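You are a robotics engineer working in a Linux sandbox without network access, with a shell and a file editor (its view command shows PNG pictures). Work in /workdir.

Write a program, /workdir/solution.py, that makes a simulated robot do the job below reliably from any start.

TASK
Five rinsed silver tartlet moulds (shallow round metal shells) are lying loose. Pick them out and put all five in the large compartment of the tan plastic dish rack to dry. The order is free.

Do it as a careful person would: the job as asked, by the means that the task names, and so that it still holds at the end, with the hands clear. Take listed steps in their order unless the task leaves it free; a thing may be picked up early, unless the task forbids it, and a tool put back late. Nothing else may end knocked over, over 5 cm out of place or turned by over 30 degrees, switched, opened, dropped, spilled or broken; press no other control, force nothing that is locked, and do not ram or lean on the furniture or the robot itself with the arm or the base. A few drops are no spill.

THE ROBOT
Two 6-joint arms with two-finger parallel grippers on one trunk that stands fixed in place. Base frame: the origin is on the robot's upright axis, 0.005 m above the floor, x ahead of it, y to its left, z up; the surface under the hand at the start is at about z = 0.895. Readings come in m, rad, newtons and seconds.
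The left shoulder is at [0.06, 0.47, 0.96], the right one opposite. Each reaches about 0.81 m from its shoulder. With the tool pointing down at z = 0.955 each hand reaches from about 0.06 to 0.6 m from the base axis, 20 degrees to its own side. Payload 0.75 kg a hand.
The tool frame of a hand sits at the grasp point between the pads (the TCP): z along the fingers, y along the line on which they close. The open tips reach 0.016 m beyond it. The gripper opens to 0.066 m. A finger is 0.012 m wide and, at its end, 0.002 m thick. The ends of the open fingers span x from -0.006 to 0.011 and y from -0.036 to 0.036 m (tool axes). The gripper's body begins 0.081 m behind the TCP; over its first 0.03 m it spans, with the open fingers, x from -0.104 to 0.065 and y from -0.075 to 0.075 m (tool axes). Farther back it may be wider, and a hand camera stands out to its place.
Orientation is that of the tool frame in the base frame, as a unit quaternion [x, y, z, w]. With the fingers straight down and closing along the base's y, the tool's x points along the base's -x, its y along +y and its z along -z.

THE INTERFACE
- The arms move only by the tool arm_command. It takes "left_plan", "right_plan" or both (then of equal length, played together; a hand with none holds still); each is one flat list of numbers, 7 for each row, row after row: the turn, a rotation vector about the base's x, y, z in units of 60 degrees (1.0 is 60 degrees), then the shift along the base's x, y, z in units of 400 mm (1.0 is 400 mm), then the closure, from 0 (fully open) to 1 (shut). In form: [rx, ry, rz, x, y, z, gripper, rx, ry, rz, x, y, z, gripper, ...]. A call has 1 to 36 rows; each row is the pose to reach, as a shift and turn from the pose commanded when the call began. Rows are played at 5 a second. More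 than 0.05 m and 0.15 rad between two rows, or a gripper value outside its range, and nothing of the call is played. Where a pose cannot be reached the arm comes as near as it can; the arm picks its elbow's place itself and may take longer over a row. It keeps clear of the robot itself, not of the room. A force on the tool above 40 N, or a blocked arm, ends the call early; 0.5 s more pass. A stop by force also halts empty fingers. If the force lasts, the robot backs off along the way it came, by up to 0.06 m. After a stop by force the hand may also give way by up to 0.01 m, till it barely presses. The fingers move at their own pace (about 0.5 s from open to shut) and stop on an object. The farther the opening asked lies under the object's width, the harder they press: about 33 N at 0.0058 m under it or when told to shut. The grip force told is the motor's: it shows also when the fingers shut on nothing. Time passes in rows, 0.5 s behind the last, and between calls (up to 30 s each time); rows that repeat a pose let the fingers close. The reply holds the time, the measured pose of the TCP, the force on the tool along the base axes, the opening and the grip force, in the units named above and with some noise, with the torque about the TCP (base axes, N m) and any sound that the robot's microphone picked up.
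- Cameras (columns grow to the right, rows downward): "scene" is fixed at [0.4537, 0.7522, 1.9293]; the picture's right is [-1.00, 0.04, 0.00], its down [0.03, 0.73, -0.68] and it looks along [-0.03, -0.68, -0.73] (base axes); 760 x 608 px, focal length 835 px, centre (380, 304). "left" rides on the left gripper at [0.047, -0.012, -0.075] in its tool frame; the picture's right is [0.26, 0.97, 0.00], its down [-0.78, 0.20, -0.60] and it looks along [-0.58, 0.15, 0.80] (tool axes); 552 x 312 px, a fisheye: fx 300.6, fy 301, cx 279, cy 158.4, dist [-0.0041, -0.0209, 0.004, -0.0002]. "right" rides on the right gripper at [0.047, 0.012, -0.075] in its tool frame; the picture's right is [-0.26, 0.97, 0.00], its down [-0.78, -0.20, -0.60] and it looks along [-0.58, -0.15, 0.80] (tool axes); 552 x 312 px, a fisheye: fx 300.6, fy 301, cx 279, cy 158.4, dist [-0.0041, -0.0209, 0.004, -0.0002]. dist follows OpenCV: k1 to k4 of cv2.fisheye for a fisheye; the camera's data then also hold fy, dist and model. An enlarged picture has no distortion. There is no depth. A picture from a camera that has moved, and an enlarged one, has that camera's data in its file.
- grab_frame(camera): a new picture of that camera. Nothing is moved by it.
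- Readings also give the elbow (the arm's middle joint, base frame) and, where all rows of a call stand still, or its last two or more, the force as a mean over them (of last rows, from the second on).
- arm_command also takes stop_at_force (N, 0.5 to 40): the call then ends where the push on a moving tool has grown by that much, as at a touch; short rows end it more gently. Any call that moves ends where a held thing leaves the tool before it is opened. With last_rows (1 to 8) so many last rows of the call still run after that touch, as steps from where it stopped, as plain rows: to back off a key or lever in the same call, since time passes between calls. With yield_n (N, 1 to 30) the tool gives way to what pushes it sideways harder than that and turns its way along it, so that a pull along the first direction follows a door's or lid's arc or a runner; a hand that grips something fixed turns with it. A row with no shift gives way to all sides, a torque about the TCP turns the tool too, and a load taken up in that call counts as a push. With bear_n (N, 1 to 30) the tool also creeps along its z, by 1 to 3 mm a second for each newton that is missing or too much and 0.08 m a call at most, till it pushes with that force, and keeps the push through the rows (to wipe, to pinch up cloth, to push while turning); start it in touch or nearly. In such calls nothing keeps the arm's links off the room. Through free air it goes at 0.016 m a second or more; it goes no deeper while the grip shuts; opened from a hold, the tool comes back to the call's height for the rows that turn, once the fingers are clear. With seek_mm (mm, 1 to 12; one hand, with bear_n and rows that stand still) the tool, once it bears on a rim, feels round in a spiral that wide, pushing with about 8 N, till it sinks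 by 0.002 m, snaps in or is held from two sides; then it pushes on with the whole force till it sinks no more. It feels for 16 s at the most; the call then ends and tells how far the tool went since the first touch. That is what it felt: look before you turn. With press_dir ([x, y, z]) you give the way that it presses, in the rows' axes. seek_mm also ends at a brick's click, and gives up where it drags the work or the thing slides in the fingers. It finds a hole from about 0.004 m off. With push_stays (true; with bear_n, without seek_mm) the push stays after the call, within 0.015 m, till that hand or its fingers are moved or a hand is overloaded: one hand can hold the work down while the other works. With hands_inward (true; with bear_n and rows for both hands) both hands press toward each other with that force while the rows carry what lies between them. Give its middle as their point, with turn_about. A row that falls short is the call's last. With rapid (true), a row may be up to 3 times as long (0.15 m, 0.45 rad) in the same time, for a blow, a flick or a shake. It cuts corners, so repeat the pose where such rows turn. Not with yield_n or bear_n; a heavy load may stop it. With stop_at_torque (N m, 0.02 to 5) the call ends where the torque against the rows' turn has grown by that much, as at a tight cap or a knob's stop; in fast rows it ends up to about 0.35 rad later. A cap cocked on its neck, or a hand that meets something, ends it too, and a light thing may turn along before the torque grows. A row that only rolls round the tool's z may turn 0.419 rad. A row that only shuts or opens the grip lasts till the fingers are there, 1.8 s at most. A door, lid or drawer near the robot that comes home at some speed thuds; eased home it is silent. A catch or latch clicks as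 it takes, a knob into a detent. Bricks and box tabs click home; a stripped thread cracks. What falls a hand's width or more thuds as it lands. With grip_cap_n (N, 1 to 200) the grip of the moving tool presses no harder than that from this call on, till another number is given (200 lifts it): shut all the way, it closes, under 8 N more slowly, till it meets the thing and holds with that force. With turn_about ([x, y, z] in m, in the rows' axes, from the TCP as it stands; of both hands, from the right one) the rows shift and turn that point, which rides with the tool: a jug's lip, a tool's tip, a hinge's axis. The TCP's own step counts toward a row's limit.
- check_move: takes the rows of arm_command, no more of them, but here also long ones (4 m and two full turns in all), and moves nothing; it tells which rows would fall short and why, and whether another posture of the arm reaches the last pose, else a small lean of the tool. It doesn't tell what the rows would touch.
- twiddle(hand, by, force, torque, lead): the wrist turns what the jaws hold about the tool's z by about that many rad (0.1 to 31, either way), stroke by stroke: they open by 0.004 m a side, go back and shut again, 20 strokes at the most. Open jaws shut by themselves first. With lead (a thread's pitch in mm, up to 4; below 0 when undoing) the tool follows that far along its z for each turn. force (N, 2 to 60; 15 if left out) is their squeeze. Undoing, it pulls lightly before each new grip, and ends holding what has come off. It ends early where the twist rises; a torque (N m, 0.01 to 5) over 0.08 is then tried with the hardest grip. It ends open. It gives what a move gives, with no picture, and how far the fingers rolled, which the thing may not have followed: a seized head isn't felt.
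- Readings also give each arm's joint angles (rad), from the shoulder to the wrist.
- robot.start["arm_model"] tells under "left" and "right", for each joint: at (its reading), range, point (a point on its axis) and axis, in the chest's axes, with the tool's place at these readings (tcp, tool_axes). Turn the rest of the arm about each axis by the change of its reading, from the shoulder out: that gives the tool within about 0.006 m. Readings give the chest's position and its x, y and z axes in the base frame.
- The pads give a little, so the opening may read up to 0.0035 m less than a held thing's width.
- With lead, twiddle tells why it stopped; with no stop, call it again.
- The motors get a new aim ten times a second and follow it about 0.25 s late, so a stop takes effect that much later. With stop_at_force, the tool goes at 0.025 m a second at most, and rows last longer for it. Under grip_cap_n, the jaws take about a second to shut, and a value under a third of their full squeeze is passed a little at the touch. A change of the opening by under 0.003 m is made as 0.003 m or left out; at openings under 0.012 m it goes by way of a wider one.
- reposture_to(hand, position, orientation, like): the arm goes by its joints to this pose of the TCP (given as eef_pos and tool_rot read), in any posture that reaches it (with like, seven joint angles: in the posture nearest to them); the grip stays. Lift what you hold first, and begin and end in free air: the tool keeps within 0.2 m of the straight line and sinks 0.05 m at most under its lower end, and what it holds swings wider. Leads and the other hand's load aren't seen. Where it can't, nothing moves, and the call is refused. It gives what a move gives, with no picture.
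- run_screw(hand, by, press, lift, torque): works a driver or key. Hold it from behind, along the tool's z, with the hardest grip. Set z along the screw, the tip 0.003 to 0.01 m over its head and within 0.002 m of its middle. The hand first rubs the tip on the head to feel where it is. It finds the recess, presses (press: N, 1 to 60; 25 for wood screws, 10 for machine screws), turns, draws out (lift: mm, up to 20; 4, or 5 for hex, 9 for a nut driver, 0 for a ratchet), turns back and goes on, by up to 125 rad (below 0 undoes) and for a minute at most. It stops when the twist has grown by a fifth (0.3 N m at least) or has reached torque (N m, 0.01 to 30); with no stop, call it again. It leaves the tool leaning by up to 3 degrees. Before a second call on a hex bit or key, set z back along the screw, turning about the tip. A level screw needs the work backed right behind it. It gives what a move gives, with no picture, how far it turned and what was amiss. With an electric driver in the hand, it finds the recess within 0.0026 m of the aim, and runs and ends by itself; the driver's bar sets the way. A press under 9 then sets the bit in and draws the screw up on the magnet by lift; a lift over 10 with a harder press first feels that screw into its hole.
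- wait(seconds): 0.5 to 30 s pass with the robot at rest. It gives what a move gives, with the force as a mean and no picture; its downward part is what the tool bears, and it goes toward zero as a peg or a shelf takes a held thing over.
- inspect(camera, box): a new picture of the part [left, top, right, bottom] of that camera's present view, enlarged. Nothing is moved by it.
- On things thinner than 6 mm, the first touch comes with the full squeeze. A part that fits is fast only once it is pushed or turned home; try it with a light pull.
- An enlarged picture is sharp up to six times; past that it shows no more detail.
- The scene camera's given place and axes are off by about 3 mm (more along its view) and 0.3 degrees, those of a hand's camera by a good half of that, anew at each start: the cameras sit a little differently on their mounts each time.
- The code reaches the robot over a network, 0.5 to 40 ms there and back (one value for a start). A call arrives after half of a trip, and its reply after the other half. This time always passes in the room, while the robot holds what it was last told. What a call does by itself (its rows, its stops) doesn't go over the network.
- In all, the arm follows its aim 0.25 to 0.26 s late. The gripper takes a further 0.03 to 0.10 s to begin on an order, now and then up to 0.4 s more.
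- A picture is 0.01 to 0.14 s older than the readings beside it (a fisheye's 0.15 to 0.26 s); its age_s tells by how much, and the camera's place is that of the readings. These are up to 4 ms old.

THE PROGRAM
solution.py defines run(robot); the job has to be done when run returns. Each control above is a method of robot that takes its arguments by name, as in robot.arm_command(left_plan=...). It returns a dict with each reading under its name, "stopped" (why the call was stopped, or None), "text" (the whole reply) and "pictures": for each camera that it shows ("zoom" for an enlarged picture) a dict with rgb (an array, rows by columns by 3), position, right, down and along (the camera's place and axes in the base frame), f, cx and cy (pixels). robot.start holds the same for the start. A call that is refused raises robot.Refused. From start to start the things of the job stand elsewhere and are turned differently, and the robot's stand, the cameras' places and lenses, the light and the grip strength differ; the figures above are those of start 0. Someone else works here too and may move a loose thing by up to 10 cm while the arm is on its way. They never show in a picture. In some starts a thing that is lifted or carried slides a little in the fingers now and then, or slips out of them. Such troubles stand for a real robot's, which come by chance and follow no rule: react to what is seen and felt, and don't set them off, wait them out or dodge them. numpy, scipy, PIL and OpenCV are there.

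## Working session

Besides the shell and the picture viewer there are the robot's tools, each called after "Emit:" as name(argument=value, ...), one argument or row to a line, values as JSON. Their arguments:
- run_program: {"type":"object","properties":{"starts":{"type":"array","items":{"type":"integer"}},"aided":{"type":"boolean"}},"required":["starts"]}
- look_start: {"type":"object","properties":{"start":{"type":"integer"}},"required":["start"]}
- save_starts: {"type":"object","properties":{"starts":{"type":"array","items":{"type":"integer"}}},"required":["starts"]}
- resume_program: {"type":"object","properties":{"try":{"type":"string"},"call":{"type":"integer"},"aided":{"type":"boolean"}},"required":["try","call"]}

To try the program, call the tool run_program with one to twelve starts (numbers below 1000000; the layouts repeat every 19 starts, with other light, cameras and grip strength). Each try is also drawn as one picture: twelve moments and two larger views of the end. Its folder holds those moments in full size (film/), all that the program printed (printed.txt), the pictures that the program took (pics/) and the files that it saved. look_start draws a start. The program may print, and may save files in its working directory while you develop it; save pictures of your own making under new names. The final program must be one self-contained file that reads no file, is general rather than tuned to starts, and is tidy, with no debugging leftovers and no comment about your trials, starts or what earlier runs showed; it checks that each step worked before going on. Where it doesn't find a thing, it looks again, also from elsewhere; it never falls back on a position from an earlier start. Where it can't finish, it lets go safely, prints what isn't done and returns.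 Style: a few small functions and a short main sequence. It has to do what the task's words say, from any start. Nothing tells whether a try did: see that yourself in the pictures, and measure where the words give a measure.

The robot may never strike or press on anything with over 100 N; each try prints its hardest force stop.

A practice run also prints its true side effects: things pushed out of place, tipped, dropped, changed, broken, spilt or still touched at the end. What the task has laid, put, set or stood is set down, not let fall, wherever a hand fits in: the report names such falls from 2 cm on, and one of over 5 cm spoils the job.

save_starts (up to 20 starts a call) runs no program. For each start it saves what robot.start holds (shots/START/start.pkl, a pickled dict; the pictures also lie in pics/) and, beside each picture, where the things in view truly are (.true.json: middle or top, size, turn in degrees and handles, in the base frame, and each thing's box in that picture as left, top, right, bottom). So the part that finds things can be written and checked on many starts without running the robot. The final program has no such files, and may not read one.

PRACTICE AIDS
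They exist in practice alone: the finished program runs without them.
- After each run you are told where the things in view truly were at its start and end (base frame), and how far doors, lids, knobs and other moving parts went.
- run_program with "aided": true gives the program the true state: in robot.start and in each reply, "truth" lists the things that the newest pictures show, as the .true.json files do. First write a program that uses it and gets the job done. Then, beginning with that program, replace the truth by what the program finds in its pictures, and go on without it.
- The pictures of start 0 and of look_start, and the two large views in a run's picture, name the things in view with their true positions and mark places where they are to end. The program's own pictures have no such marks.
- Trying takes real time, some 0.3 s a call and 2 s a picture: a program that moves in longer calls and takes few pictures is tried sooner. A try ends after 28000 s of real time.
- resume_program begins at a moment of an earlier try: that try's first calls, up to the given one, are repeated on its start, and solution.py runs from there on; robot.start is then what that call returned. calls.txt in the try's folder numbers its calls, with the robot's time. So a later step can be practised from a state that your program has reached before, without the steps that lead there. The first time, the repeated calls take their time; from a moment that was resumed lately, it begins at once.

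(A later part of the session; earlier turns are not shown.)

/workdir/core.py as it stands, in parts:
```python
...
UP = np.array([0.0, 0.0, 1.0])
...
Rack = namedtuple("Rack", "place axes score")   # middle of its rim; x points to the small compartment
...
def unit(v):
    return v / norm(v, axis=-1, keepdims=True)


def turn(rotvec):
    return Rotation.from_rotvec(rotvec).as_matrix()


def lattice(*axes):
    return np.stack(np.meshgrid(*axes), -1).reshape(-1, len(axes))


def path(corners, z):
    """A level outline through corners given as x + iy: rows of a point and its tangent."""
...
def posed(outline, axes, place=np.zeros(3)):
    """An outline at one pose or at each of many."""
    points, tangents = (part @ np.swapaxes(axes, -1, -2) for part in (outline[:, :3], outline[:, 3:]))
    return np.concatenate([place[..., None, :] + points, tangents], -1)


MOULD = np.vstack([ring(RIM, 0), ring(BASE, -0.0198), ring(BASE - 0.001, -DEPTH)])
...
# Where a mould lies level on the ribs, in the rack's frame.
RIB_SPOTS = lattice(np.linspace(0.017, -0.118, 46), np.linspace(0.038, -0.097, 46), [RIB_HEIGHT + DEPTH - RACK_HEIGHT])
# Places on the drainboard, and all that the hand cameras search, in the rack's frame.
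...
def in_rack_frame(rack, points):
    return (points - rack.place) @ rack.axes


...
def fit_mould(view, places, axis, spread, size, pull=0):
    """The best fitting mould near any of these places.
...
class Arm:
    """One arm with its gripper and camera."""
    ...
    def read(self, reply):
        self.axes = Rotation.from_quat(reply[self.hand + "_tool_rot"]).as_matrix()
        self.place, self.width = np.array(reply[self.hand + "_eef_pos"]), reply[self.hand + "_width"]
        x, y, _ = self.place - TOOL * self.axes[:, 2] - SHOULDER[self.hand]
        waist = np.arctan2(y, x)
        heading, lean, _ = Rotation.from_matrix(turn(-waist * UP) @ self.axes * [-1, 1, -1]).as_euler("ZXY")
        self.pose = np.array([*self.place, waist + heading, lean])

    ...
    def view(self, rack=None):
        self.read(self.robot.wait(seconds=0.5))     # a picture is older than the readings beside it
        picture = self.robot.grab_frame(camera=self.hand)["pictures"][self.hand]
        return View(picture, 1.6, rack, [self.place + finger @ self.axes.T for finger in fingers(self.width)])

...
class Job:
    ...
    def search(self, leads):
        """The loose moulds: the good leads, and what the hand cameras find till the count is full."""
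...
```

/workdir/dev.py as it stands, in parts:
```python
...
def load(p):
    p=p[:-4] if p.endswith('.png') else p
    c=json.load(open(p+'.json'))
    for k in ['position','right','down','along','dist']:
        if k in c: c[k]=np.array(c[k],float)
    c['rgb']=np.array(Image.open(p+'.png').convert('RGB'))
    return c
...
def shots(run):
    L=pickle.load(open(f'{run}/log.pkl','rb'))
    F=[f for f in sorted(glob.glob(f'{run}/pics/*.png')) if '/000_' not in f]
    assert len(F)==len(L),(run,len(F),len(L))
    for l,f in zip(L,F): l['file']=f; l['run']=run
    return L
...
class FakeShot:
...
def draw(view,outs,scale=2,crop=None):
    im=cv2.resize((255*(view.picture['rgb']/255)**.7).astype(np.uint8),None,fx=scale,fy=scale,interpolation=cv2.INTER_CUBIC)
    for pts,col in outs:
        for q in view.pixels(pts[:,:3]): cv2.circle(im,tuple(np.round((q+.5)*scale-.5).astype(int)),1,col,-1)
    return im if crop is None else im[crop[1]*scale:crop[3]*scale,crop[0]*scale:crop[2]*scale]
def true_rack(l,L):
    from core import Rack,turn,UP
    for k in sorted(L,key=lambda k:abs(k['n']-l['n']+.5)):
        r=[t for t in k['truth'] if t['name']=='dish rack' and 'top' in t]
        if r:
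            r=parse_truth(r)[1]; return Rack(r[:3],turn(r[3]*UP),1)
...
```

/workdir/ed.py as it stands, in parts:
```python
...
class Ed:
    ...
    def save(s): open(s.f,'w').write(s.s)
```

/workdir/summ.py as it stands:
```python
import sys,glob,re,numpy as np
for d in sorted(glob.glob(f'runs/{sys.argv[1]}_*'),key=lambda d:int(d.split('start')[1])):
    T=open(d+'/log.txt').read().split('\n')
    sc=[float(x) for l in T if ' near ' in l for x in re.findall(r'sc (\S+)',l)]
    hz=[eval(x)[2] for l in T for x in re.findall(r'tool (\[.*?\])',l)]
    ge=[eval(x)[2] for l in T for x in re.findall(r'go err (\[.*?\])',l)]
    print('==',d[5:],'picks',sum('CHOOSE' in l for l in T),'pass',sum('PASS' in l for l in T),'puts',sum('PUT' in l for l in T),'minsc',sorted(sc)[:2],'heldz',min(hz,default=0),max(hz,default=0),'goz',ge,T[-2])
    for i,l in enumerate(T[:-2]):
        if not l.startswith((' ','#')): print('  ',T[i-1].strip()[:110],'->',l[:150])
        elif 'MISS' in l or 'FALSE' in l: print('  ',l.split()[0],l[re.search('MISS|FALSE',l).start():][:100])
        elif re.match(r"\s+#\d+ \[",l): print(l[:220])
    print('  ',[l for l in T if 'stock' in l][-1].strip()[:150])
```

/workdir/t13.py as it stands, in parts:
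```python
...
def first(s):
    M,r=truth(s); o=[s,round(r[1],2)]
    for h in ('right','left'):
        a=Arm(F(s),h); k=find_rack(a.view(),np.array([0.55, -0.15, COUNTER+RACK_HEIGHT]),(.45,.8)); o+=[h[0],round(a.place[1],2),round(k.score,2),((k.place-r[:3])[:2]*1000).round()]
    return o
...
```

Emit:
run_program(
  starts=[159,156,77,123],
  aided=true,
)

```text
start 159: the program ran to its end; ended at 383 s after 202 calls; force stops 0; side effects: none; picture: runs/025_start159/film.png
truly, at the start (base frame, m): tartlet mould middle [0.348, -0.371, 0.923], turned -98.0 degrees; dish rack top [0.458, -0.604, 0.915], turned -96.0 degrees; tartlet mould middle [0.398, -0.294, 0.923], turned -96.0 degrees; tartlet mould middle [0.439, -0.393, 0.923], turned -95.0 degrees; tartlet mould middle [0.518, -0.276, 0.923], turned -12.0 degrees; tartlet mould middle [0.643, -0.337, 0.923], turned -15.0 degrees; coffee filter middle [0.652, 0.493, 1.154], turned -100.0 degrees; washing-up liquid cap middle [0.618, 0.312, 1.09], turned -106.0 degrees; coffee maker switch middle [0.568, 0.455, 0.924], turned to -10.0 degrees (shut -10.0, open 10.0); coffee jug middle [0.631, 0.497, 1.008], turned 170.0 degrees; washing-up liquid bottle middle [0.618, 0.312, 0.994], turned -106.0 degrees; dish rack middle [0.498, -0.608, 0.95], turned -96.0 degrees; coffee maker lid middle [0.705, 0.485, 1.221], turned to -0.0 degrees (shut 0.0, open 100.0); scouring pad middle [0.622, -0.524, 0.973], turned -96.0 degrees
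truly, at the end (base frame, m): tartlet mould middle [0.54, -0.561, 0.963], turned -117.0 degrees; dish rack top [0.47, -0.602, 0.915], turned -96.0 degrees; tartlet mould middle [0.396, -0.687, 0.963], turned 148.0 degrees; tartlet mould middle [0.395, -0.559, 0.963], turned 71.0 degrees; tartlet mould middle [0.525, -0.702, 0.963], turned -118.0 degrees; tartlet mould middle [0.472, -0.623, 0.963], turned -108.0 degrees
truly, parts that move: coffee maker switch turns from -10 (shut) to 10 (open) degrees: -10 at the start, -10 to -10 on the way, -10 at the end; coffee maker lid turns from 0 (shut) to 100 (open) degrees: -0 at the start, -0 to -0 on the way, -0 at the end; dishwasher power button slides from 0 (shut) to 3 (open) mm: -0 at the start, -0 to -0 on the way, -0 at the end; eco button slides from 0 (shut) to 3 (open) mm: -0 at the start, -0 to -0 on the way, -0 at the end; hot wash button slides from 0 (shut) to 3 (open) mm: -0 at the start, -0 to -0 on the way, -0 at the end; tap lever turns from 0 (shut) to 28 (open) degrees: -0 at the start, -0 to -0 on the way, -0 at the end; tap spout turns from -20 (shut) to 75 (open) degrees: 0 at the start, 0 to 0 on the way, 0 at the end; microwave door turns from 0 (shut) to 100 (open) degrees: 0 at the start, 0 to 0 on the way, 0 at the end

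start 156: the program ran to its end; ended at 420 s after 230 calls; force stops 0; side effects: none; picture: runs/025_start156/film.png
truly, at the start (base frame, m): tartlet mould middle [0.336, 0.189, 0.906], turned -95.0 degrees; dish rack top [0.447, -0.08, 0.898], turned -92.0 degrees; tartlet mould middle [0.381, 0.269, 0.906], turned -92.0 degrees; tartlet mould middle [0.428, 0.172, 0.906], turned -91.0 degrees; tartlet mould middle [0.485, 0.262, 0.906], turned -92.0 degrees; tartlet mould middle [0.606, 0.156, 0.906], turned -9.0 degrees; microwave door middle [0.485, -0.422, 1.034], turned to 0.0 degrees (shut 0.0, open 100.0); chopping board middle [0.605, -0.477, 1.173], turned -90.0 degrees; cheese board middle [0.605, -0.477, 1.187], turned -95.0 degrees; microwave turntable middle [0.635, -0.436, 0.939], turned to 0.0 degrees (shut 0.0, open 90.0)
truly, at the end (base frame, m): tartlet mould middle [0.51, -0.044, 0.945], turned -123.0 degrees; dish rack top [0.447, -0.08, 0.898], turned -92.0 degrees; tartlet mould middle [0.361, -0.171, 0.945], turned 63.0 degrees; tartlet mould middle [0.368, -0.036, 0.945], turned -156.0 degrees; tartlet mould middle [0.498, -0.182, 0.945], turned 108.0 degrees; tartlet mould middle [0.434, -0.107, 0.945], turned -120.0 degrees; microwave door middle [0.485, -0.422, 1.034], turned to 0.0 degrees (shut 0.0, open 100.0); dish rack middle [0.487, -0.082, 0.933], turned -92.0 degrees
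truly, parts that move: microwave door turns from 0 (shut) to 100 (open) degrees: 0 at the start, 0 to 0 on the way, 0 at the end; microwave turntable turns from 0 (shut) to 90 (open) degrees: 0 at the start, 0 to 0 on the way, 0 at the end; tap spout turns from -20 (shut) to 75 (open) degrees: 0 at the start, 0 to 0 on the way, 0 at the end; tap lever turns from 0 (shut) to 28 (open) degrees: -0 at the start, -0 to -0 on the way, -0 at the end

start 77: the program ran to its end; ended at 484 s after 256 calls; force stops 0; side effects: none; picture: runs/025_start77/film.png
truly, at the start (base frame, m): tartlet mould middle [0.328, 0.223, 0.924], turned -91.0 degrees; dish rack top [0.466, 0.005, 0.916], turned -89.0 degrees; tartlet mould middle [0.368, 0.305, 0.924], turned -89.0 degrees; tartlet mould middle [0.421, 0.212, 0.924], turned -88.0 degrees; tartlet mould middle [0.473, 0.305, 0.924], turned -89.0 degrees; tartlet mould middle [0.622, 0.317, 0.924], turned -158.0 degrees; microwave power dial middle [0.491, -0.603, 1.107], turned to 180.0 degrees (shut 0.0, open 180.0); microwave door middle [0.513, -0.378, 1.052], turned to 0.0 degrees (shut 0.0, open 100.0); microwave timer dial middle [0.491, -0.603, 1.008], turned to 0.0 degrees (shut 0.0, open 300.0); chopping board middle [0.637, -0.426, 1.191], turned -87.0 degrees; cheese board middle [0.637, -0.426, 1.206], turned -92.0 degrees; microwave turntable middle [0.664, -0.382, 0.957], turned to 0.0 degrees (shut 0.0, open 90.0); cutlery kitchen drawer middle [0.492, -0.569, 0.781], slid to 0.0 (shut 0.0, open 0.384)
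truly, at the end (base frame, m): tartlet mould middle [0.53, 0.041, 0.964], turned -67.0 degrees; dish rack top [0.468, -0.003, 0.916], turned -89.0 degrees; tartlet mould middle [0.399, -0.101, 0.964], turned -159.0 degrees; tartlet mould middle [0.395, 0.028, 0.964], turned -152.0 degrees; tartlet mould middle [0.54, -0.115, 0.974], turned 128.0 degrees; tartlet mould middle [0.493, -0.065, 0.97], turned 142.0 degrees; microwave door middle [0.513, -0.378, 1.052], turned to 0.0 degrees (shut 0.0, open 100.0)
truly, parts that move: microwave power dial turns from 0 (shut) to 180 (open) degrees: 180 at the start, 180 to 180 on the way, 180 at the end; microwave door turns from 0 (shut) to 100 (open) degrees: 0 at the start, 0 to 0 on the way, 0 at the end; microwave timer dial turns from 0 (shut) to 300 (open) degrees: 0 at the start, 0 to 0 on the way, 0 at the end; microwave turntable turns from 0 (shut) to 90 (open) degrees: 0 at the start, 0 to 0 on the way, 0 at the end; cutlery kitchen drawer slides from 0 (shut) to 384 (open) mm: 0 at the start, 0 to 0 on the way, 0 at the end; tap spout turns from -20 (shut) to 75 (open) degrees: 0 at the start, 0 to 0 on the way, 0 at the end; tap lever turns from 0 (shut) to 28 (open) degrees: -0 at the start, -0 to -0 on the way, -0 at the end

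start 123: the program ran to its end; ended at 467 s after 255 calls; force stops 0; side effects: none; picture: runs/025_start123/film.png
truly, at the start (base frame, m): tartlet mould middle [0.367, 0.167, 0.907], turned -88.0 degrees; dish rack top [0.517, -0.043, 0.899], turned -85.0 degrees; tartlet mould middle [0.403, 0.251, 0.907], turned -85.0 degrees; tartlet mould middle [0.461, 0.161, 0.907], turned -85.0 degrees; tartlet mould middle [0.508, 0.257, 0.907], turned -85.0 degrees; tartlet mould middle [0.648, 0.229, 0.907], turned 149.0 degrees; microwave door middle [0.587, -0.422, 1.035], turned to 0.0 degrees (shut 0.0, open 100.0); microwave power dial middle [0.578, -0.648, 1.09], turned to 180.0 degrees (shut 0.0, open 180.0); microwave timer dial middle [0.578, -0.648, 0.991], turned to 0.0 degrees (shut 0.0, open 300.0); tap spout middle [0.684, 0.475, 0.985], turned to 0.0 degrees (shut -20.0, open 75.0); chopping board middle [0.712, -0.463, 1.174], turned -83.0 degrees; cheese board middle [0.712, -0.463, 1.189], turned -88.0 degrees; tap lever middle [0.761, 0.371, 1.0], turned to -0.0 degrees (shut 0.0, open 28.0)
truly, at the end (base frame, m): tartlet mould middle [0.438, 0.001, 0.947], turned -71.0 degrees; dish rack top [0.517, -0.043, 0.899], turned -85.0 degrees; tartlet mould middle [0.586, -0.131, 0.947], turned 144.0 degrees; tartlet mould middle [0.465, -0.143, 0.947], turned 145.0 degrees; tartlet mould middle [0.573, 0.007, 0.947], turned -157.0 degrees; tartlet mould middle [0.509, -0.059, 0.947], turned 37.0 degrees; dishwasher power button middle [0.302, 0.08, 0.714], slid to -0.0 (shut 0.0, open 0.003); quick wash button middle [0.318, -0.119, 0.714], slid to -0.0 (shut 0.0, open 0.003)
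truly, parts that move: microwave door turns from 0 (shut) to 100 (open) degrees: 0 at the start, 0 to 0 on the way, 0 at the end; microwave power dial turns from 0 (shut) to 180 (open) degrees: 180 at the start, 180 to 180 on the way, 180 at the end; microwave timer dial turns from 0 (shut) to 300 (open) degrees: 0 at the start, 0 to 0 on the way, 0 at the end; tap spout turns from -20 (shut) to 75 (open) degrees: 0 at the start, 0 to 0 on the way, 0 at the end; tap lever turns from 0 (shut) to 28 (open) degrees: -0 at the start, -0 to -0 on the way, -0 at the end; dishwasher power button slides from 0 (shut) to 3 (open) mm: -0 at the start, -0 to -0 on the way, -0 at the end; dishwasher start button slides from 0 (shut) to 3 (open) mm: -0 at the start, -0 to -0 on the way, -0 at the end; quick wash button slides from 0 (shut) to 3 (open) mm: -0 at the start, -0 to -0 on the way, -0 at the end
```

```bash
cd /workdir && python summ.py 025; grep -v "near\|rack \[" runs/025_start77/log.txt | cut -c1-200
```

```text
== 025_start77 picks 5 pass 1 puts 5 minsc [0.11, 0.14] heldz 9 28 goz [5, 5, 11] maxF 32
   #142 near [523, -87, 986] sc 0.39 tilt 2 err [-6, 28, 2] ttilt 27 -> the mould is not seen where it was set down
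   #211 FALSE [[486, -62, 978], [550, -132, 958]]
   #253 near [501, -56, 978] sc 0.18 tilt 2 err [8, 8, -4] ttilt 20 -> Not done: 2 of the 5 moulds have not been seen in the large compartment.
   #211 stock loose [(486, -62, 0.0), (550, -132, 0.0)] stowed [[-116, -96], [-118, 33], [20, 41]] FALSE [[486, -62, 978], [550, -132, 958]]
== 025_start123 picks 5 pass 5 puts 5 minsc [0.57, 0.57] heldz 12 21 goz [] maxF 34
   #255 stock loose [] stowed [[-101, -97], [-50, -17], [19, 43], [-116, 48], [20, -95]]
== 025_start156 picks 5 pass 4 puts 5 minsc [0.58, 0.58] heldz 10 23 goz [5] maxF 33
   #230 stock loose [] stowed [[12, -98], [-52, -27], [-120, 41], [-121, -93], [20, 38]]
== 025_start159 picks 5 pass 0 puts 5 minsc [0.1, 0.19] heldz 13 18 goz [8, 12, 14, 7, 5] maxF 36
   #8 MISS [[348, -371, 935], [398, -294, 935]]
   #74 MISS [[349, -381, 935]]
   #202 stock loose [] stowed [[24, 46], [-123, 31], [23, -97], [-38, -25], [-106, -96]]
   #8 stock loose [(329, 223, 0.75), (423, 212, 0.74), (478, 305, 0.73), (370, 306, 0.73), (629, 317, 0.68)] stowed []
#8 CHOOSE left [370, 306, 924] [-118.   31.]
   #21 held [365, 300, 1041] sc 0.67 tilt 4 err [-1, 0, -4] ttilt 3 tool [-5, 36, 20] w 0.0017
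#22 PUT left [-118, -97, -14] [-180.   37.]
   #27 held [389, -94, 1028] sc 0.68 tilt 5 err [-3, 4, -8] ttilt 8 tool [-4, 35, 18] w 0.0017
   #27 reading_error [0, 0, 0] [0.06 0.03 1.   0.62]
   #31 go err [1, -3, 5] 0.008
   #37 TRUE changed [('tart', [398, -97, 964], 0)]
   #37 stock loose [(326, 221, 0.76), (420, 209, 0.73), (474, 304, 0.73), (626, 315, 0.68)] stowed [[-116, -99]]
#37 CHOOSE left [326, 221, 931] [-133.   31.]
   #50 held [326, 222, 1042] sc 0.69 tilt 4 err [-2, 2, -4] ttilt 2 tool [-1, 36, 18] w 0.0037
#51 PUT left [17, 38, -14] [-103.   31.]
   #56 held [526, 38, 1023] sc 0.61 tilt 5 err [1, 0, -4] ttilt 4 tool [-2, 37, 21] w 0.0032
   #56 reading_error [3, 3, -2] [0.39 0.25 1.   0.57]
   #66 TRUE changed [('tart', [529, 45, 964], 0)]
   #66 stock loose [(420, 210, 0.74), (474, 305, 0.73), (626, 316, 0.67)] stowed [[-116, -99], [21, 41]]
#66 CHOOSE left [420, 210, 931] [-126.   31.]
   #74 go err [1, 1, 5] 0.008
   #80 held [419, 224, 1041] sc 0.70 tilt 5 err [-3, 1, -3] ttilt 4 tool [-4, 35, 19] w 0.0029
#81 PUT left [-118, 38, -14] [-183.   31.]
   #86 held [384, 37, 1023] sc 0.66 tilt 3 err [-3, 3, -6] ttilt 4 tool [-4, 36, 21] w 0.0029
   #86 reading_error [0, 0, 0] [0.12 0.09 1.   0.61]
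   #96 TRUE changed [('tart', [394, 32, 964], 0)]
   #96 stock loose [(474, 304, 0.73), (625, 315, 0.67)] stowed [[-116, -99], [-117, 28], [20, 41]]
#96 CHOOSE left [474, 304, 930] [-112.   31.]
   #110 held [472, 304, 1040] sc 0.70 tilt 2 err [-4, 0, -3] ttilt 2 tool [-1, 35, 19] w 0.0017
#111 PASS left Grip(hand='right', side=-1)
   #114 held [378, -6, 1030] sc 0.70 tilt 3 err [-3, 4, -5] ttilt 2 tool [-1, 35, 28] w 0.0017
   #129 held [374, -13, 1042] sc 0.75 tilt 5 err [-8, -4, 9] ttilt 1 tool [0, -31, 9] w 0.0017
#130 PUT right [17, -97, -14] [ 79. -31.]
   #135 held [525, -99, 1025] sc 0.62 tilt 5 err [-5, 13, 10] ttilt 6 tool [1, -36, 18] w 0.0017
   #135 reading_error [4, 1, 1] [0.3  0.24 1.   0.57]
   #137 go err [1, 3, 11] 0.008
the mould is not seen where it was set down
   #146 TRUE changed [('tart', [530, 41, 964], 0), ('dish', [468, -3, 916], None), ('tart', [399, -101, 964], 0), ('tart', [395, 28, 964], 0), ('tart', [530, -115, 972], 27)]
   #146 stock loose [(625, 315, 0.68)] stowed [[-115, -100], [-117, 29], [21, 40]]
#179 CHOOSE left [625, 315, 930] [-105.   31.]
   #193 held [618, 305, 1041] sc 0.72 tilt 5 err [-3, -2, -5] ttilt 3 tool [-6, 35, 19] w 0.0017
#194 PUT left [-28, -49, -14] [-161.   37.]
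   #200 held [474, -52, 1024] sc 0.65 tilt 7 err [-6, 10, -3] ttilt 10 tool [-4, 32, 21] w 0.0017
   #200 reading_error [0, 0, 0] [0.15 0.11 1.   0.59]
   #211 TRUE changed [('tart', [540, -115, 974], 29), ('tart', [493, -65, 970], 20)]
   #211 stock loose [(486, -62, 0.0), (550, -132, 0.0)] stowed [[-116, -96], [-118, 33], [20, 41]] FALSE [[486, -62, 978], [550, -132, 958]]
Not done: 2 of the 5 moulds have not been seen in the large compartment.
maxF 32
```

View /workdir/runs/025_start77/film.png

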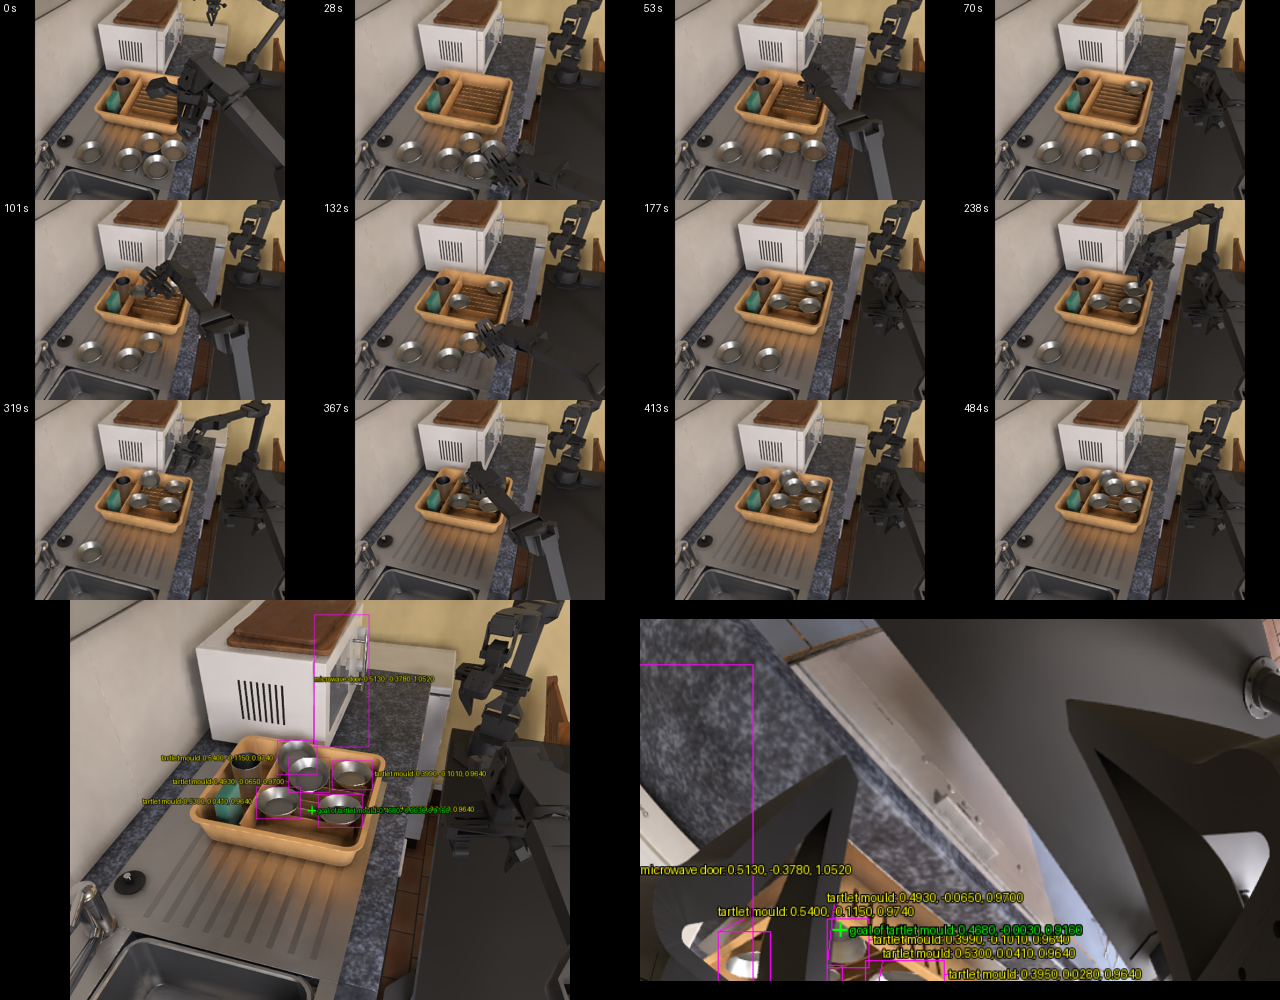

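```bash
cd /workdir && cat puterr.py; ls runs | sed 's/_start.*//' | uniq -c | tr '\n' ' '; grep -v "near\|rack \[" runs/025_start159/log.txt | cut -c1-200
```

```text
from dev import *; from core import *
import sys,re
rows=[]
for run in sorted(sum((glob.glob(f'runs/{r}_*') for r in sys.argv[1:]),[])):
    L=pickle.load(open(f'{run}/log.pkl','rb')); T=open(run+'/log.txt').read()
    for m in re.finditer(r'#(\d+) PUT (\w+) (\[.*?\]) \[\s*(\S+)\s+(\S+)\]((?:\n   .*)*)',T):
        re_=re.search(r'reading_error (\[.*?\])',m[6])
        if not re_: continue
        l=[l for l in L if l['n']>int(m[1]) and 'take_stock' in l['by']][0]; r=true_rack(l,L)
        P=in_rack_frame(r,np.array([t['centre'] for t in l['truth'] if t['name']=='tartlet mould']))[:,:2]*1000; t=np.array(eval(m[3]))[:2]
        e=P[norm(P-t,axis=1).argmin()]-t
        if norm(e)<40: rows.append((int(run.split('start')[1]),m[2]=='left',*t,float(m[4]),float(m[5]),any(eval(re_[1])),*e))
R=np.array(rows); np.set_printoptions(precision=0)
for s in np.unique(R[:,0]): print(int(s),*[f'{"L" if r[1] else ""}({r[2]:.0f},{r[3]:.0f})h{r[4]:.0f}{"+" if r[5]>0 else ""}{"" if r[6] else "!"}:{r[7]:.0f},{r[8]:.0f} ' for r in R[R[:,0]==s]])
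print(R[:,7:].mean(0),R[:,7:].std(0))
      1 002       1 003       2 004       1 005       1 006       8 007       1 008       3 009       1 010       1 011      10 013       2 014       1 015       1 016      12 017       1 018      10 019       5 020       6 021       4 022      10 023       1 024       4 025    #8 stock loose [(649, -328, 0.63), (524, -267, 0.63), (444, -384, 0.54)] stowed [] MISS [[348, -371, 935], [398, -294, 935]]
#44 CHOOSE right [395, -295, 937] [108. -31.]
   #57 held [394, -309, 1031] sc 0.68 tilt 5 err [-5, -12, -1] ttilt 2 tool [-1, -34, 17] w 0.002
   #58 TRUE changed [('tart', [349, -381, 923], 0), ('tart', [443, -396, 923], 0)]
#58 PUT right [-118, -97, -14] [-15. -31.]
   #63 held [381, -689, 1018] sc 0.53 tilt 3 err [-9, 10, -4] ttilt 5 tool [-2, -33, 15] w 0.002
   #63 reading_error [-3, 17, 0] [0.46 0.47 1.   0.73]
   #65 go err [1, -2, 8] 0.008
   #74 TRUE changed [('tart', [385, -690, 963], 0)]
   #74 stock loose [(649, -338, 0.68), (523, -277, 0.62), (447, -396, 0.55)] stowed [[-109, -98]] MISS [[349, -381, 935]]
#80 CHOOSE right [339, -377, 933] [ 78. -31.]
   #93 held [333, -395, 1030] sc 0.53 tilt 4 err [-13, -9, -3] ttilt 3 tool [10, -34, 18] w 0.002
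#94 PUT right [17, 38, -14] [ 78. -31.]
   #99 held [521, -580, 1013] sc 0.66 tilt 4 err [-9, -7, 2] ttilt 2 tool [9, -34, 16] w 0.002
   #99 reading_error [2, 1, 3] [0.32 0.19 1.   0.61]
   #101 go err [3, -1, 12] 0.008
   #110 TRUE changed [('tart', [540, -562, 963], 0), ('dish', [470, -602, 915], None), ('tart', [396, -686, 963], 0)]
   #110 stock loose [(649, -338, 0.66), (524, -277, 0.62), (448, -396, 0.51)] stowed [[19, 44], [-109, -98]]
#110 CHOOSE right [448, -396, 918] [ 51. -31.]
   #123 held [425, -381, 1036] sc 0.64 tilt 5 err [-15, -5, -3] ttilt 6 tool [4, -33, 13] w 0.002
#124 PUT right [-118, 38, -14] [-134.  -31.]
   #129 held [412, -555, 1019] sc 0.68 tilt 7 err [11, 2, 8] ttilt 8 tool [5, -33, 15] w 0.002
   #129 reading_error [0, 0, 0] [0.21 0.2  1.   0.57]
   #131 go err [-1, 1, 14] 0.008
   #141 TRUE changed [('tart', [394, -559, 963], 0)]
   #141 stock loose [(523, -277, 0.64), (649, -338, 0.63)] stowed [[-125, 31], [20, 45], [-108, -97]]
#141 CHOOSE right [523, -277, 920] [113. -31.]
   #154 held [524, -304, 1037] sc 0.63 tilt 3 err [-4, -13, 1] ttilt 4 tool [12, -34, 16] w 0.0035
#155 PUT right [17, -97, -14] [ 33. -31.]
   #160 held [510, -710, 1020] sc 0.74 tilt 1 err [-11, 0, -6] ttilt 4 tool [11, -35, 18] w 0.0035
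   #160 reading_error [-5, 8, -4] [0.49 0.47 1.   0.61]
   #162 go err [1, -2, 7] 0.008
   #171 TRUE changed [('tart', [525, -702, 963], 0)]
   #171 stock loose [(647, -338, 0.65)] stowed [[-123, 31], [22, -98], [22, 44], [-106, -96]]
#171 CHOOSE right [647, -338, 924] [ 93. -31.]
   #184 held [637, -351, 1043] sc 0.48 tilt 2 err [-7, -11, -1] ttilt 2 tool [1, -34, 14] w 0.002
#185 PUT right [-43, -25, -14] [ -1. -31.]
   #191 held [464, -621, 1025] sc 0.67 tilt 2 err [-10, 6, -6] ttilt 4 tool [1, -34, 14] w 0.002
   #191 reading_error [-6, 12, -3] [0.32 0.5  1.   0.64]
   #193 go err [0, -2, 5] 0.008
   #202 TRUE changed [('tart', [472, -623, 963], 0)]
   #202 stock loose [] stowed [[24, 46], [-123, 31], [23, -97], [-38, -25], [-106, -96]]
maxF 36
```

```bash
cd /workdir && cat > t26.py <<'E'
from dev import *; from core import *
import sys,re,os
rows=[]
for run in sorted(sum((glob.glob(f'runs/{r}_*') for r in sys.argv[1:]),[])):
    if not os.path.exists(f'{run}/log.pkl'): continue
    L=pickle.load(open(f'{run}/log.pkl','rb')); T=open(run+'/log.txt').read()
    if not any(l['truth'] for l in L): continue
    for m in re.finditer(r'#(\d+) PUT (\w+) (\[.*?\]) \[\s*(\S+)\s+(\S+)\]((?:\n   .*)*)',T):
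        re_=re.search(r'reading_error (\[.*?\])',m[6])
        if not re_: continue
        ls=[l for l in L if l['n']>int(m[1]) and 'take_stock' in l['by']]
        if not ls: continue
        l=ls[0]; r=true_rack(l,L)
        ms=[t for t in l['truth'] if t['name']=='tartlet mould']
        P=in_rack_frame(r,np.array([t['centre'] for t in ms]))[:,:2]*1000; t=np.array(eval(m[3]))[:2]
        k=norm(P-t,axis=1).argmin(); e=P[k]-t
        ge=re.search(r'go err (\[.*?\]) 0.008',m[6]); gz=eval(ge[1])[2] if ge else 0
        he=eval(re.search(r'held .*? err (\[.*?\])',m[6])[1]); rk=re.search(r'rack .*? err (\[.*?\])',m[6]); rk=eval(rk[1]) if rk else [0,0,0]
        pred=-np.array(he)+eval(re_[1])+rk   # true - wanted
        if norm(e)<40: rows.append((int(run[5:8]),int(run.split('start')[1]),m[2]=='left',*t,gz,*pred,*e,ms[k]['tilt']))
R=np.array(rows,float); np.set_printoptions(precision=0,suppress=True,linewidth=150)
print(len(R)); print('run start L sx sy gz | pred x y z | ex ey tilt')
print(R[(abs(R[:,5])>=7)|(R[:,-1]>3)|(abs(R[:,-2])>9)].astype(int))
np.set_printoptions(precision=2)
print(R[:,5:].mean(0),R[:,5:].std(0)); print(np.corrcoef(R[:,5:11].T))
E
python t26.py 013 014 015 016 018 019 020 021 022 024 025
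```

```text
207
run start L sx sy gz | pred x y z | ex ey tilt
[[  13    1    0   17   46    8    6   -2  -13    5    0    0]
 [  13    1    0  -55  -29   10    3  -12  -15    5  -11    0]
 [  13   10    0 -118   46    6   -4  -10  -10   -3  -10    0]
 [  13   10    0 -118  -98    0    0   12    6    0   14    0]
 [  13   10    0  -43  -23    0    4    9   -4    7    9    0]
 [  13   13    0 -118   46    0   -6   15   -8   -3   13    0]
 [  13   13    0   17  -98    0    0   13   -1    0   11    0]
 [  13   14    0 -118  -98    0   -5   10    0   -2    9    0]
 [  13   15    0 -118   46    0    2  -17   -1   -2  -16    0]
 [  13    9    0 -118   46    7    4   10   13    2    9    0]
 [  14  102    0 -118 -100    0    8   17   18   11   15    0]
 [  19  106    0 -118   38    0    3   15   16    5   17    0]
 [  19  115    0   17   38    9   -1   -7   -7   -1   -5    0]
 [  19  115    0   17 -100    8    1  -13  -11    3   -1    0]
 [  19  115    0  -49  -40    8    1  -13  -14    1   -7    0]
 [  19  121    0 -118   38    5   -2  -12   -8   -4  -11    0]
 [  19  125    0 -118   38    0   -4   10    7    2   12    0]
 [  20  117    0  -49  -34    0    3   -6   -5    1   -9    0]
 [  20   66    1 -118  -79   14   -9   -2  -18   -1   -4    0]
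 [  20   77    0   17  -97   11   11  -19  -16    5  -16   26]
 [  21  130    0   17  -97   25   -4  -15  -16   -8   -4    0]
 [  21  130    0 -118   38    0   -8  -13   -9   -3  -13    0]
 [  21  131    0  -10  -97    8    0  -15  -13    3   -6    0]
 [  21  139    0 -118   38    0    2    1    2   -3   -2   29]
 [  24  159    0 -118   38    0  -17  -19  -12   -3  -24    0]
 [  25  123    0 -118   38    0    1   14   10    3   11    0]
 [  25  159    0 -118  -97    8   12    6  -11   14    3    0]
 [  25  159    0   17   38   12   17    8  -16    7   10    0]
 [  25  159    0 -118   38   14   -6   -7  -23   -2   -4    0]
 [  25  159    0   17  -97    7   10    8   -9    8    3    0]
 [  25   77    1 -118   38    0    6   -8    0    6   -9    0]
 [  25   77    0   17  -97   11   11  -18  -15    3  -16   27]
 [  25   77    1  -28  -49    0    8  -17   -3   11  -13   20]]
[ 1.13  0.86  1.97 -0.86  1.26  0.51  0.51] [ 3.37  4.59 32.3   6.07  3.65  5.72  3.54]
[[ 1.    0.13  0.05 -0.53 -0.01 -0.17]
 [ 0.13  1.    0.12 -0.11  0.63 -0.03]
 [ 0.05  0.12  1.   -0.03 -0.07  0.12]
 [-0.53 -0.11 -0.03  1.   -0.01  0.46]
 [-0.01  0.63 -0.07 -0.01  1.    0.05]
 [-0.17 -0.03  0.12  0.46  0.05  1.  ]]
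```

```bash
cd /workdir && cat > t27.py <<'E'
import glob,sys,re,os,numpy as np
rows=[]
for run in sorted(sum((glob.glob(f'runs/{r}_*') for r in sys.argv[1:]),[])):
    if not os.path.exists(run+'/log.txt'): continue
    T=open(run+'/log.txt').read().split('\n')
    near=rack=held=None; mode=None; giver=None; passed=0
    for l in T:
        e=re.search(r' err (\[.*?\])',l)
        if 'CHOOSE' in l: mode='pick'; passed=0; giver=[0,0,0]
        elif 'PASS' in l: mode='pass'; passed=1; giver=None
        elif 'PUT' in l: mode='put'; hand='left' in l; spot=eval(re.search(r'(\[.*?\])',l)[1])
        elif e and 'go err' not in l:
            e=eval(e[1])
            if ' rack ' in l: rack=e
            elif ' near ' in l and mode in('pick','pass'):
                near=e
                if mode=='pick': first=e
            elif ' held ' in l:
                held=e
                if mode=='pass' and giver is None: giver=e
        if 'reading_error' in l and held and rack and near and np.abs(held).max()<40 and np.abs(near).max()<40:
            rows.append((int(run.split('start')[1]),hand,passed,first[2],giver[2],near[2],held[2],rack[2]))
R=np.array(rows,float)
for h in(1,0):
  for p in(0,1):
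    r=R[(R[:,1]==h)&(R[:,2]==p)]
    if not len(r): continue
    now=r[:,6]-r[:,7]
    obs=(r[:,5]-r[:,4]) if p else r[:,5]-r[:,7]
    obs2=obs+(r[:,3]-r[:,7])*p
    f=lambda v:f'{v.mean():.1f}±{v.std():.1f} max {abs(v).max():.0f}'
    print('left' if h else 'right','pass' if p else 'pick',len(r),'now',f(now),'| corrected',f(now-obs),'| half',f(now-.6*obs),'| chain',f(now-obs2),'corr',np.corrcoef(now,obs)[0,1].round(2))
E
python t27.py 013 014 015 016 018 019 020 021 022 024 025
```

```text
left pick 14 now 5.1±7.9 max 18 | corrected 5.3±7.3 max 19 | half 5.2±7.5 max 19 | chain 5.3±7.3 max 19 corr 0.5
right pick 73 now 1.1±6.5 max 23 | corrected 0.7±5.5 max 18 | half 0.9±5.5 max 18 | chain 0.7±5.5 max 18 corr 0.56
right pass 122 now 1.3±7.0 max 17 | corrected 3.9±8.1 max 22 | half 2.8±5.9 max 16 | chain 3.6±7.9 max 20 corr 0.59
```

```bash
cd /workdir && cat dev.py t25.py; sed -n '/#142/,$p' runs/025_start77/log.txt | grep near
```

```text
import json,numpy as np,cv2,pickle
from PIL import Image
np.set_printoptions(precision=4,suppress=True,linewidth=160)
def load(p):
    p=p[:-4] if p.endswith('.png') else p
    c=json.load(open(p+'.json'))
    for k in ['position','right','down','along','dist']:
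        if k in c: c[k]=np.array(c[k],float)
    c['rgb']=np.array(Image.open(p+'.png').convert('RGB'))
    return c
def ray(c,u,v):
    return c['right']*(u-c['cx'])/c['f']+c['down']*(v-c['cy'])/c['f']+c['along']
def hit(c,u,v,z):
    d=ray(c,u,v); return c['position']+d*(z-c['position'][2])/d[2]
def truth(s):
    T={}
    for c in ['scene','left','right']:
        for t in json.load(open(f'/workdir/shots/{s}/pics/000_{c}.true.json'))['things']:
            T[(t['name'],tuple(t.get('centre',t.get('top'))))]=t
    return parse_truth(T.values())
def parse_truth(T):
    M=[np.array(t['centre'])+[0,0,0.012] for t in T if t['name']=='tartlet mould']
    r=[t for t in T if t['name']=='dish rack' and 'top' in t][0]
    a=np.radians(r['yaw']+90)
    return M,np.array([r['top'][0]+0.04*np.cos(a),r['top'][1]+0.04*np.sin(a),r['top'][2]+0.074,a])
import glob
def shots(run):
    L=pickle.load(open(f'{run}/log.pkl','rb'))
    F=[f for f in sorted(glob.glob(f'{run}/pics/*.png')) if '/000_' not in f]
    assert len(F)==len(L),(run,len(F),len(L))
    for l,f in zip(L,F): l['file']=f; l['run']=run
    return L
def pic_of(l):
    return {**l['pic'],'rgb':np.array(Image.open(l['file']).convert('RGB'))}
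class FakeShot:
    def __init__(s,l): s.start=l['last']; s.l=l
    def grab_frame(s,camera): return {'pictures':{camera:pic_of(s.l)}}
def draw(view,outs,scale=2,crop=None):
    im=cv2.resize((255*(view.picture['rgb']/255)**.7).astype(np.uint8),None,fx=scale,fy=scale,interpolation=cv2.INTER_CUBIC)
    for pts,col in outs:
        for q in view.pixels(pts[:,:3]): cv2.circle(im,tuple(np.round((q+.5)*scale-.5).astype(int)),1,col,-1)
    return im if crop is None else im[crop[1]*scale:crop[3]*scale,crop[0]*scale:crop[2]*scale]
def true_rack(l,L):
    from core import Rack,turn,UP
    for k in sorted(L,key=lambda k:abs(k['n']-l['n']+.5)):
        r=[t for t in k['truth'] if t['name']=='dish rack' and 'top' in t]
        if r:
            r=parse_truth(r)[1]; return Rack(r[:3],turn(r[3]*UP),1)
FakeShot.wait=lambda s,seconds:s.start
from dev import *; from core import *
from multiprocessing import Pool
def f(run):
    L=shots(run); out=[]; allT=None
    for l in L:
        if l['cam']=='scene' and l['truth']: allT=l['truth']; last=l if 'rack' in l else None
        if l['cam']!='scene' and ('search' in l['by']) and allT and last:
            arm=Arm.__new__(Arm); arm.robot=FakeShot(l); arm.hand=l['cam']; rack=Rack(*last['rack']); v=arm.view(rack)
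            M={tuple(t['centre']):np.array(t['centre'])+.012*UP for t in allT+l['truth'] if t['name']=='tartlet mould'}; M=list(M.values())
            P=from_rack_frame(rack,LOOKOUTS); side=np.sign(arm.pose[4]); c=arm.place+side*.043*unit(arm.axes[:,1]*FLAT); p=P[norm((P-c)*FLAT,axis=1).argmin()]
            m=mould_near(v,p,.08,.024,M); out.append(('F',round(float(m.score),2),bool(in_compartment(rack,p)),run[5:],l['n']))
            for q in M:
                if room_at(q,[p])<.07 and abs(q[2]-p[2])<.015:
                    m=mould_near(v,p,.08,.024,[k for k in M if norm(k-q)>.03]); out.append(('T',round(float(m.score),2),round(1000*norm(m.place-q)),run[5:],l['n']))
    return out
R=sum(Pool(2).map(f,sorted(glob.glob('runs/019_*')+glob.glob('runs/02[12]_*'))),[])
F=sorted([r for r in R if r[0]=='F'])[::-1]; T=sorted(r for r in R if r[0]=='T')
print(len(F),F[:8]); print([r for r in F if r[2]][:6]); print(len(T),T[:8])
   #142 near [523, -87, 986] sc 0.39 tilt 2 err [-6, 28, 2] ttilt 27
   #149 near [388, 216, 960] sc 0.39 tilt 2 err [-7, 188, -16] ttilt 0
   #152 near [512, 201, 947] sc 0.39 tilt 1 err [-110, -116, 11] ttilt 0
   #155 near [580, 205, 958] sc 0.32 tilt 2 err [-42, -112, 22] ttilt 0
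   #158 near [603, 230, 956] sc 0.38 tilt 1 err [-19, -87, 20] ttilt 0
   #161 near [278, 336, 910] sc 0.16 tilt 1 err [-118, 308, -66] ttilt 0
   #164 near [368, 325, 960] sc 0.25 tilt 1 err [-254, 8, 24] ttilt 0
   #167 near [454, 317, 959] sc 0.33 tilt 2 err [-168, 0, 23] ttilt 0
   #173 near [490, -54, 956] sc 0.37 tilt 1 err [-40, 61, -28] ttilt 27
   #176 near [549, -128, 958] sc 0.69 tilt 1 err [19, -13, -26] ttilt 27
   #183 near [620, 314, 929] sc 0.62 tilt 3 err [-2, -3, -7] ttilt 0
   #186 near [620, 313, 930] sc 0.60 tilt 3 err [-2, -4, -6] ttilt 0
   #207 near [486, -61, 978] sc 0.54 tilt 10 err [-7, 2, -4] ttilt 20
   #214 near [502, -56, 987] sc 0.35 tilt 3 err [9, 8, 5] ttilt 20
   #217 near [572, -97, 941] sc 0.49 tilt 2 err [33, 18, -45] ttilt 29
   #223 near [421, 219, 949] sc 0.46 tilt 1 err [26, 191, -27] ttilt 0
   #226 near [513, 200, 946] sc 0.37 tilt 1 err [-17, 160, -30] ttilt 0
   #229 near [562, 202, 946] sc 0.34 tilt 1 err [33, 161, -30] ttilt 0
   #232 near [598, 221, 945] sc 0.24 tilt 2 err [68, 180, -31] ttilt 0
   #235 near [297, 359, 903] sc 0.14 tilt 3 err [-98, 332, -73] ttilt 0
   #238 near [466, 223, 951] sc 0.31 tilt 1 err [-63, 182, -25] ttilt 0
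   #241 near [455, 316, 960] sc 0.34 tilt 2 err [-76, 275, -16] ttilt 0
   #244 near [558, 313, 946] sc 0.11 tilt 1 err [28, 272, -30] ttilt 0
   #250 near [493, -70, 1000] sc 0.37 tilt 2 err [1, -6, 18] ttilt 20
   #253 near [501, -56, 978] sc 0.18 tilt 2 err [8, 8, -4] ttilt 20
```

```bash
cd /workdir && cat > t28.py <<'E'
from dev import *; from core import *
import time
from multiprocessing import Pool
def leaning(view,place):
    places=place+lattice([-.02,0,.02],[-.02,0,.02],[.008])
    fits=[fit_mould(view,places,turn(a*UP)@unit(np.array([.45,0,1])),[.01,.01,.012,.2],300) for a in np.radians(np.arange(0,360,60))]
    return max(fits,key=lambda m:m.score)
def f(a):
    run,n=a
    L=shots(run); out=[]
    for l in L:
        if l['cam']=='scene' and 'rack' in l: last=l
        if l['n']==n:
            arm=Arm.__new__(Arm); arm.robot=FakeShot(l); arm.hand=l['cam']; rack=Rack(*last['rack']); v=arm.view(rack)
            for t in l['truth']:
                if t['name']=='tartlet mould' and t['tilt']>10:
                    t0=time.time(); m=leaning(v,np.array(t['centre'])+[.008,.012,.004])
                    print(run,n,t['tilt'],round(m.score,2),np.round(1000*(m.place-.012*m.axis-t['centre'])),np.degrees(np.arccos(m.axis[2])).round(),round(time.time()-t0,1))
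                    R=Rotation.align_vectors([m.axis],[UP])[0].as_matrix()
                    out.append((posed(MOULD,R,m.place),(255,0,0)))
            return draw(v,out,1)
I=Pool(2).map(f,[('runs/025_start77',n) for n in(142,173,176,207,214,217,250,253)])
Image.fromarray(np.vstack([np.hstack(I[i:i+2]) for i in range(0,8,2)])).save('pics/lean.png')
E
python t28.py
```

```text
runs/025_start77 173 27 0.84 [15. 52. 25.] 34.0 14.6
runs/025_start77 176 27 0.74 [ 5. 12. 13.] 31.0 15.9
runs/025_start77 214 29 0.62 [ 1. -3. 21.] 22.0 15.3
runs/025_start77 214 20 0.68 [-0.  7. 11.] 24.0 15.9
runs/025_start77 250 29 0.94 [23. 51. 25.] 30.0 14.4
runs/025_start77 250 20 0.61 [32. -6. 12.] 20.0 14.6
runs/025_start77 142 27 0.67 [-2. 14. 11.] 30.0 16.0
runs/025_start77 207 29 0.76 [ 44. -24.   5.] 16.0 15.7
runs/025_start77 207 20 0.75 [-32. -21.  12.] 23.0 16.2
runs/025_start77 217 29 0.76 [37. 50.  2.] 37.0 16.5
runs/025_start77 217 20 0.67 [ 8. 56. 21.] 26.0 15.8
runs/025_start77 253 29 0.78 [ 41. -25.   7.] 36.0 14.6
runs/025_start77 253 20 0.72 [-1.  6.  9.] 24.0 15.7
```

View /workdir/pics/lean.png

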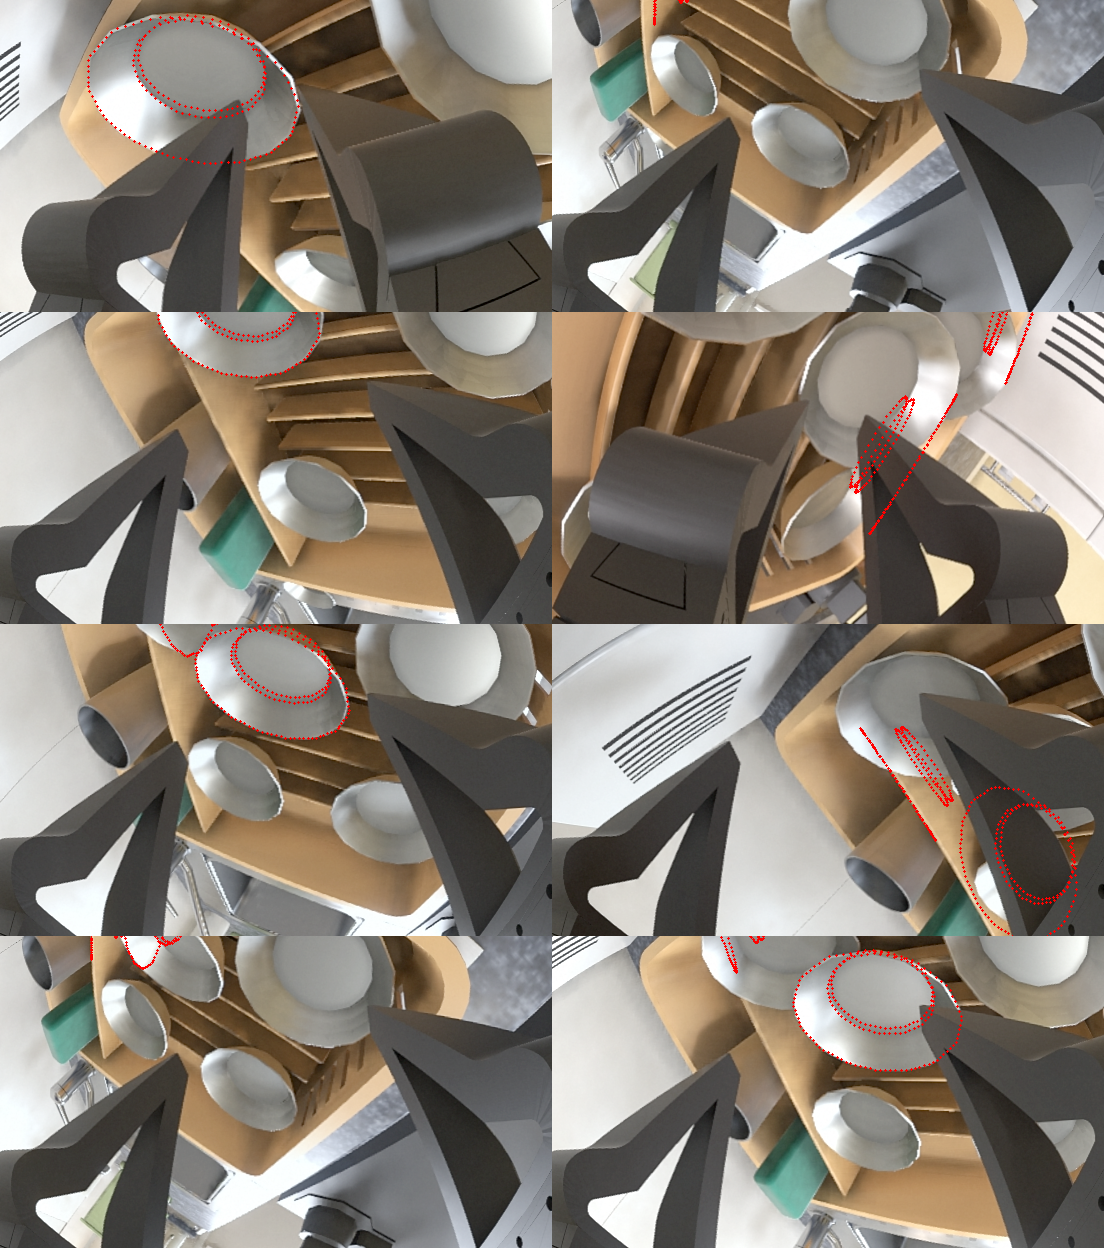

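```bash
cd /workdir && cp core.py core_025.py && sed -i 's/np.linspace(0.038, -0.097, 46)/np.linspace(0.038, -0.092, 46)/' core.py && grep -n "RIB_SPOTS =" core.py && cat t20.py | head -40 && cp core.py solution.py && python -c "import solution"
```

```text
95:RIB_SPOTS = lattice(np.linspace(0.017, -0.118, 46), np.linspace(0.038, -0.092, 46), [RIB_HEIGHT + DEPTH - RACK_HEIGHT])
from dev import *; import core; from core import *
from multiprocessing import Pool
import sys
class Fake:
    def __init__(s,n): s.start=pickle.load(open(f'shots/{n}/start.pkl','rb'))
def sim(a):
    s,k=a; rng=np.random.default_rng(k+100*s); d=rng.uniform(-1,1,3)*[.012,.012,.01]
    M,rack=truth(s); job=Job(Fake(s)); job.rack=Rack(rack[:3]+d,turn((rack[3]+rng.uniform(-.03,.03))*UP),1); loose=[Mould(m+d,UP,1) for m in M]
    out=f'{s:3d} {(job.rack.place*1000).round().astype(int)} '
    try:
      while loose:
        g0,place,pose=job.choose(loose); loose=[m for m in loose if m.place is not place]
        spot,puts=ways_to_put(job.rack,job.racked()); me,g=best_put(puts,g0); p=puts[g].pose
        l=(in_rack_frame(job.rack,spot)*1000).round().astype(int)
        out+=f" |{'>' if g!=g0 else ' '}{g.hand[0]}({l[0]},{l[1]}) l{abs(np.degrees(p[4])):.0f} g{clearance(p,job.rack,job.racked())*1000:.0f} s{norm(wrist_of(g.hand,p))*1000:.0f}"
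        room=room_at(spot,job.racked()); job.note_racked(spot+rng.normal(0,.004,3)*FLAT)
    except Setback as e: out+=str(e)
    return out+f' room {room*1000:.0f}'
if __name__=='__main__':
    for r in Pool(2).map(sim,[(int(s),k) for s in sys.argv[2:] for k in range(int(sys.argv[1]))]): print(r)
```

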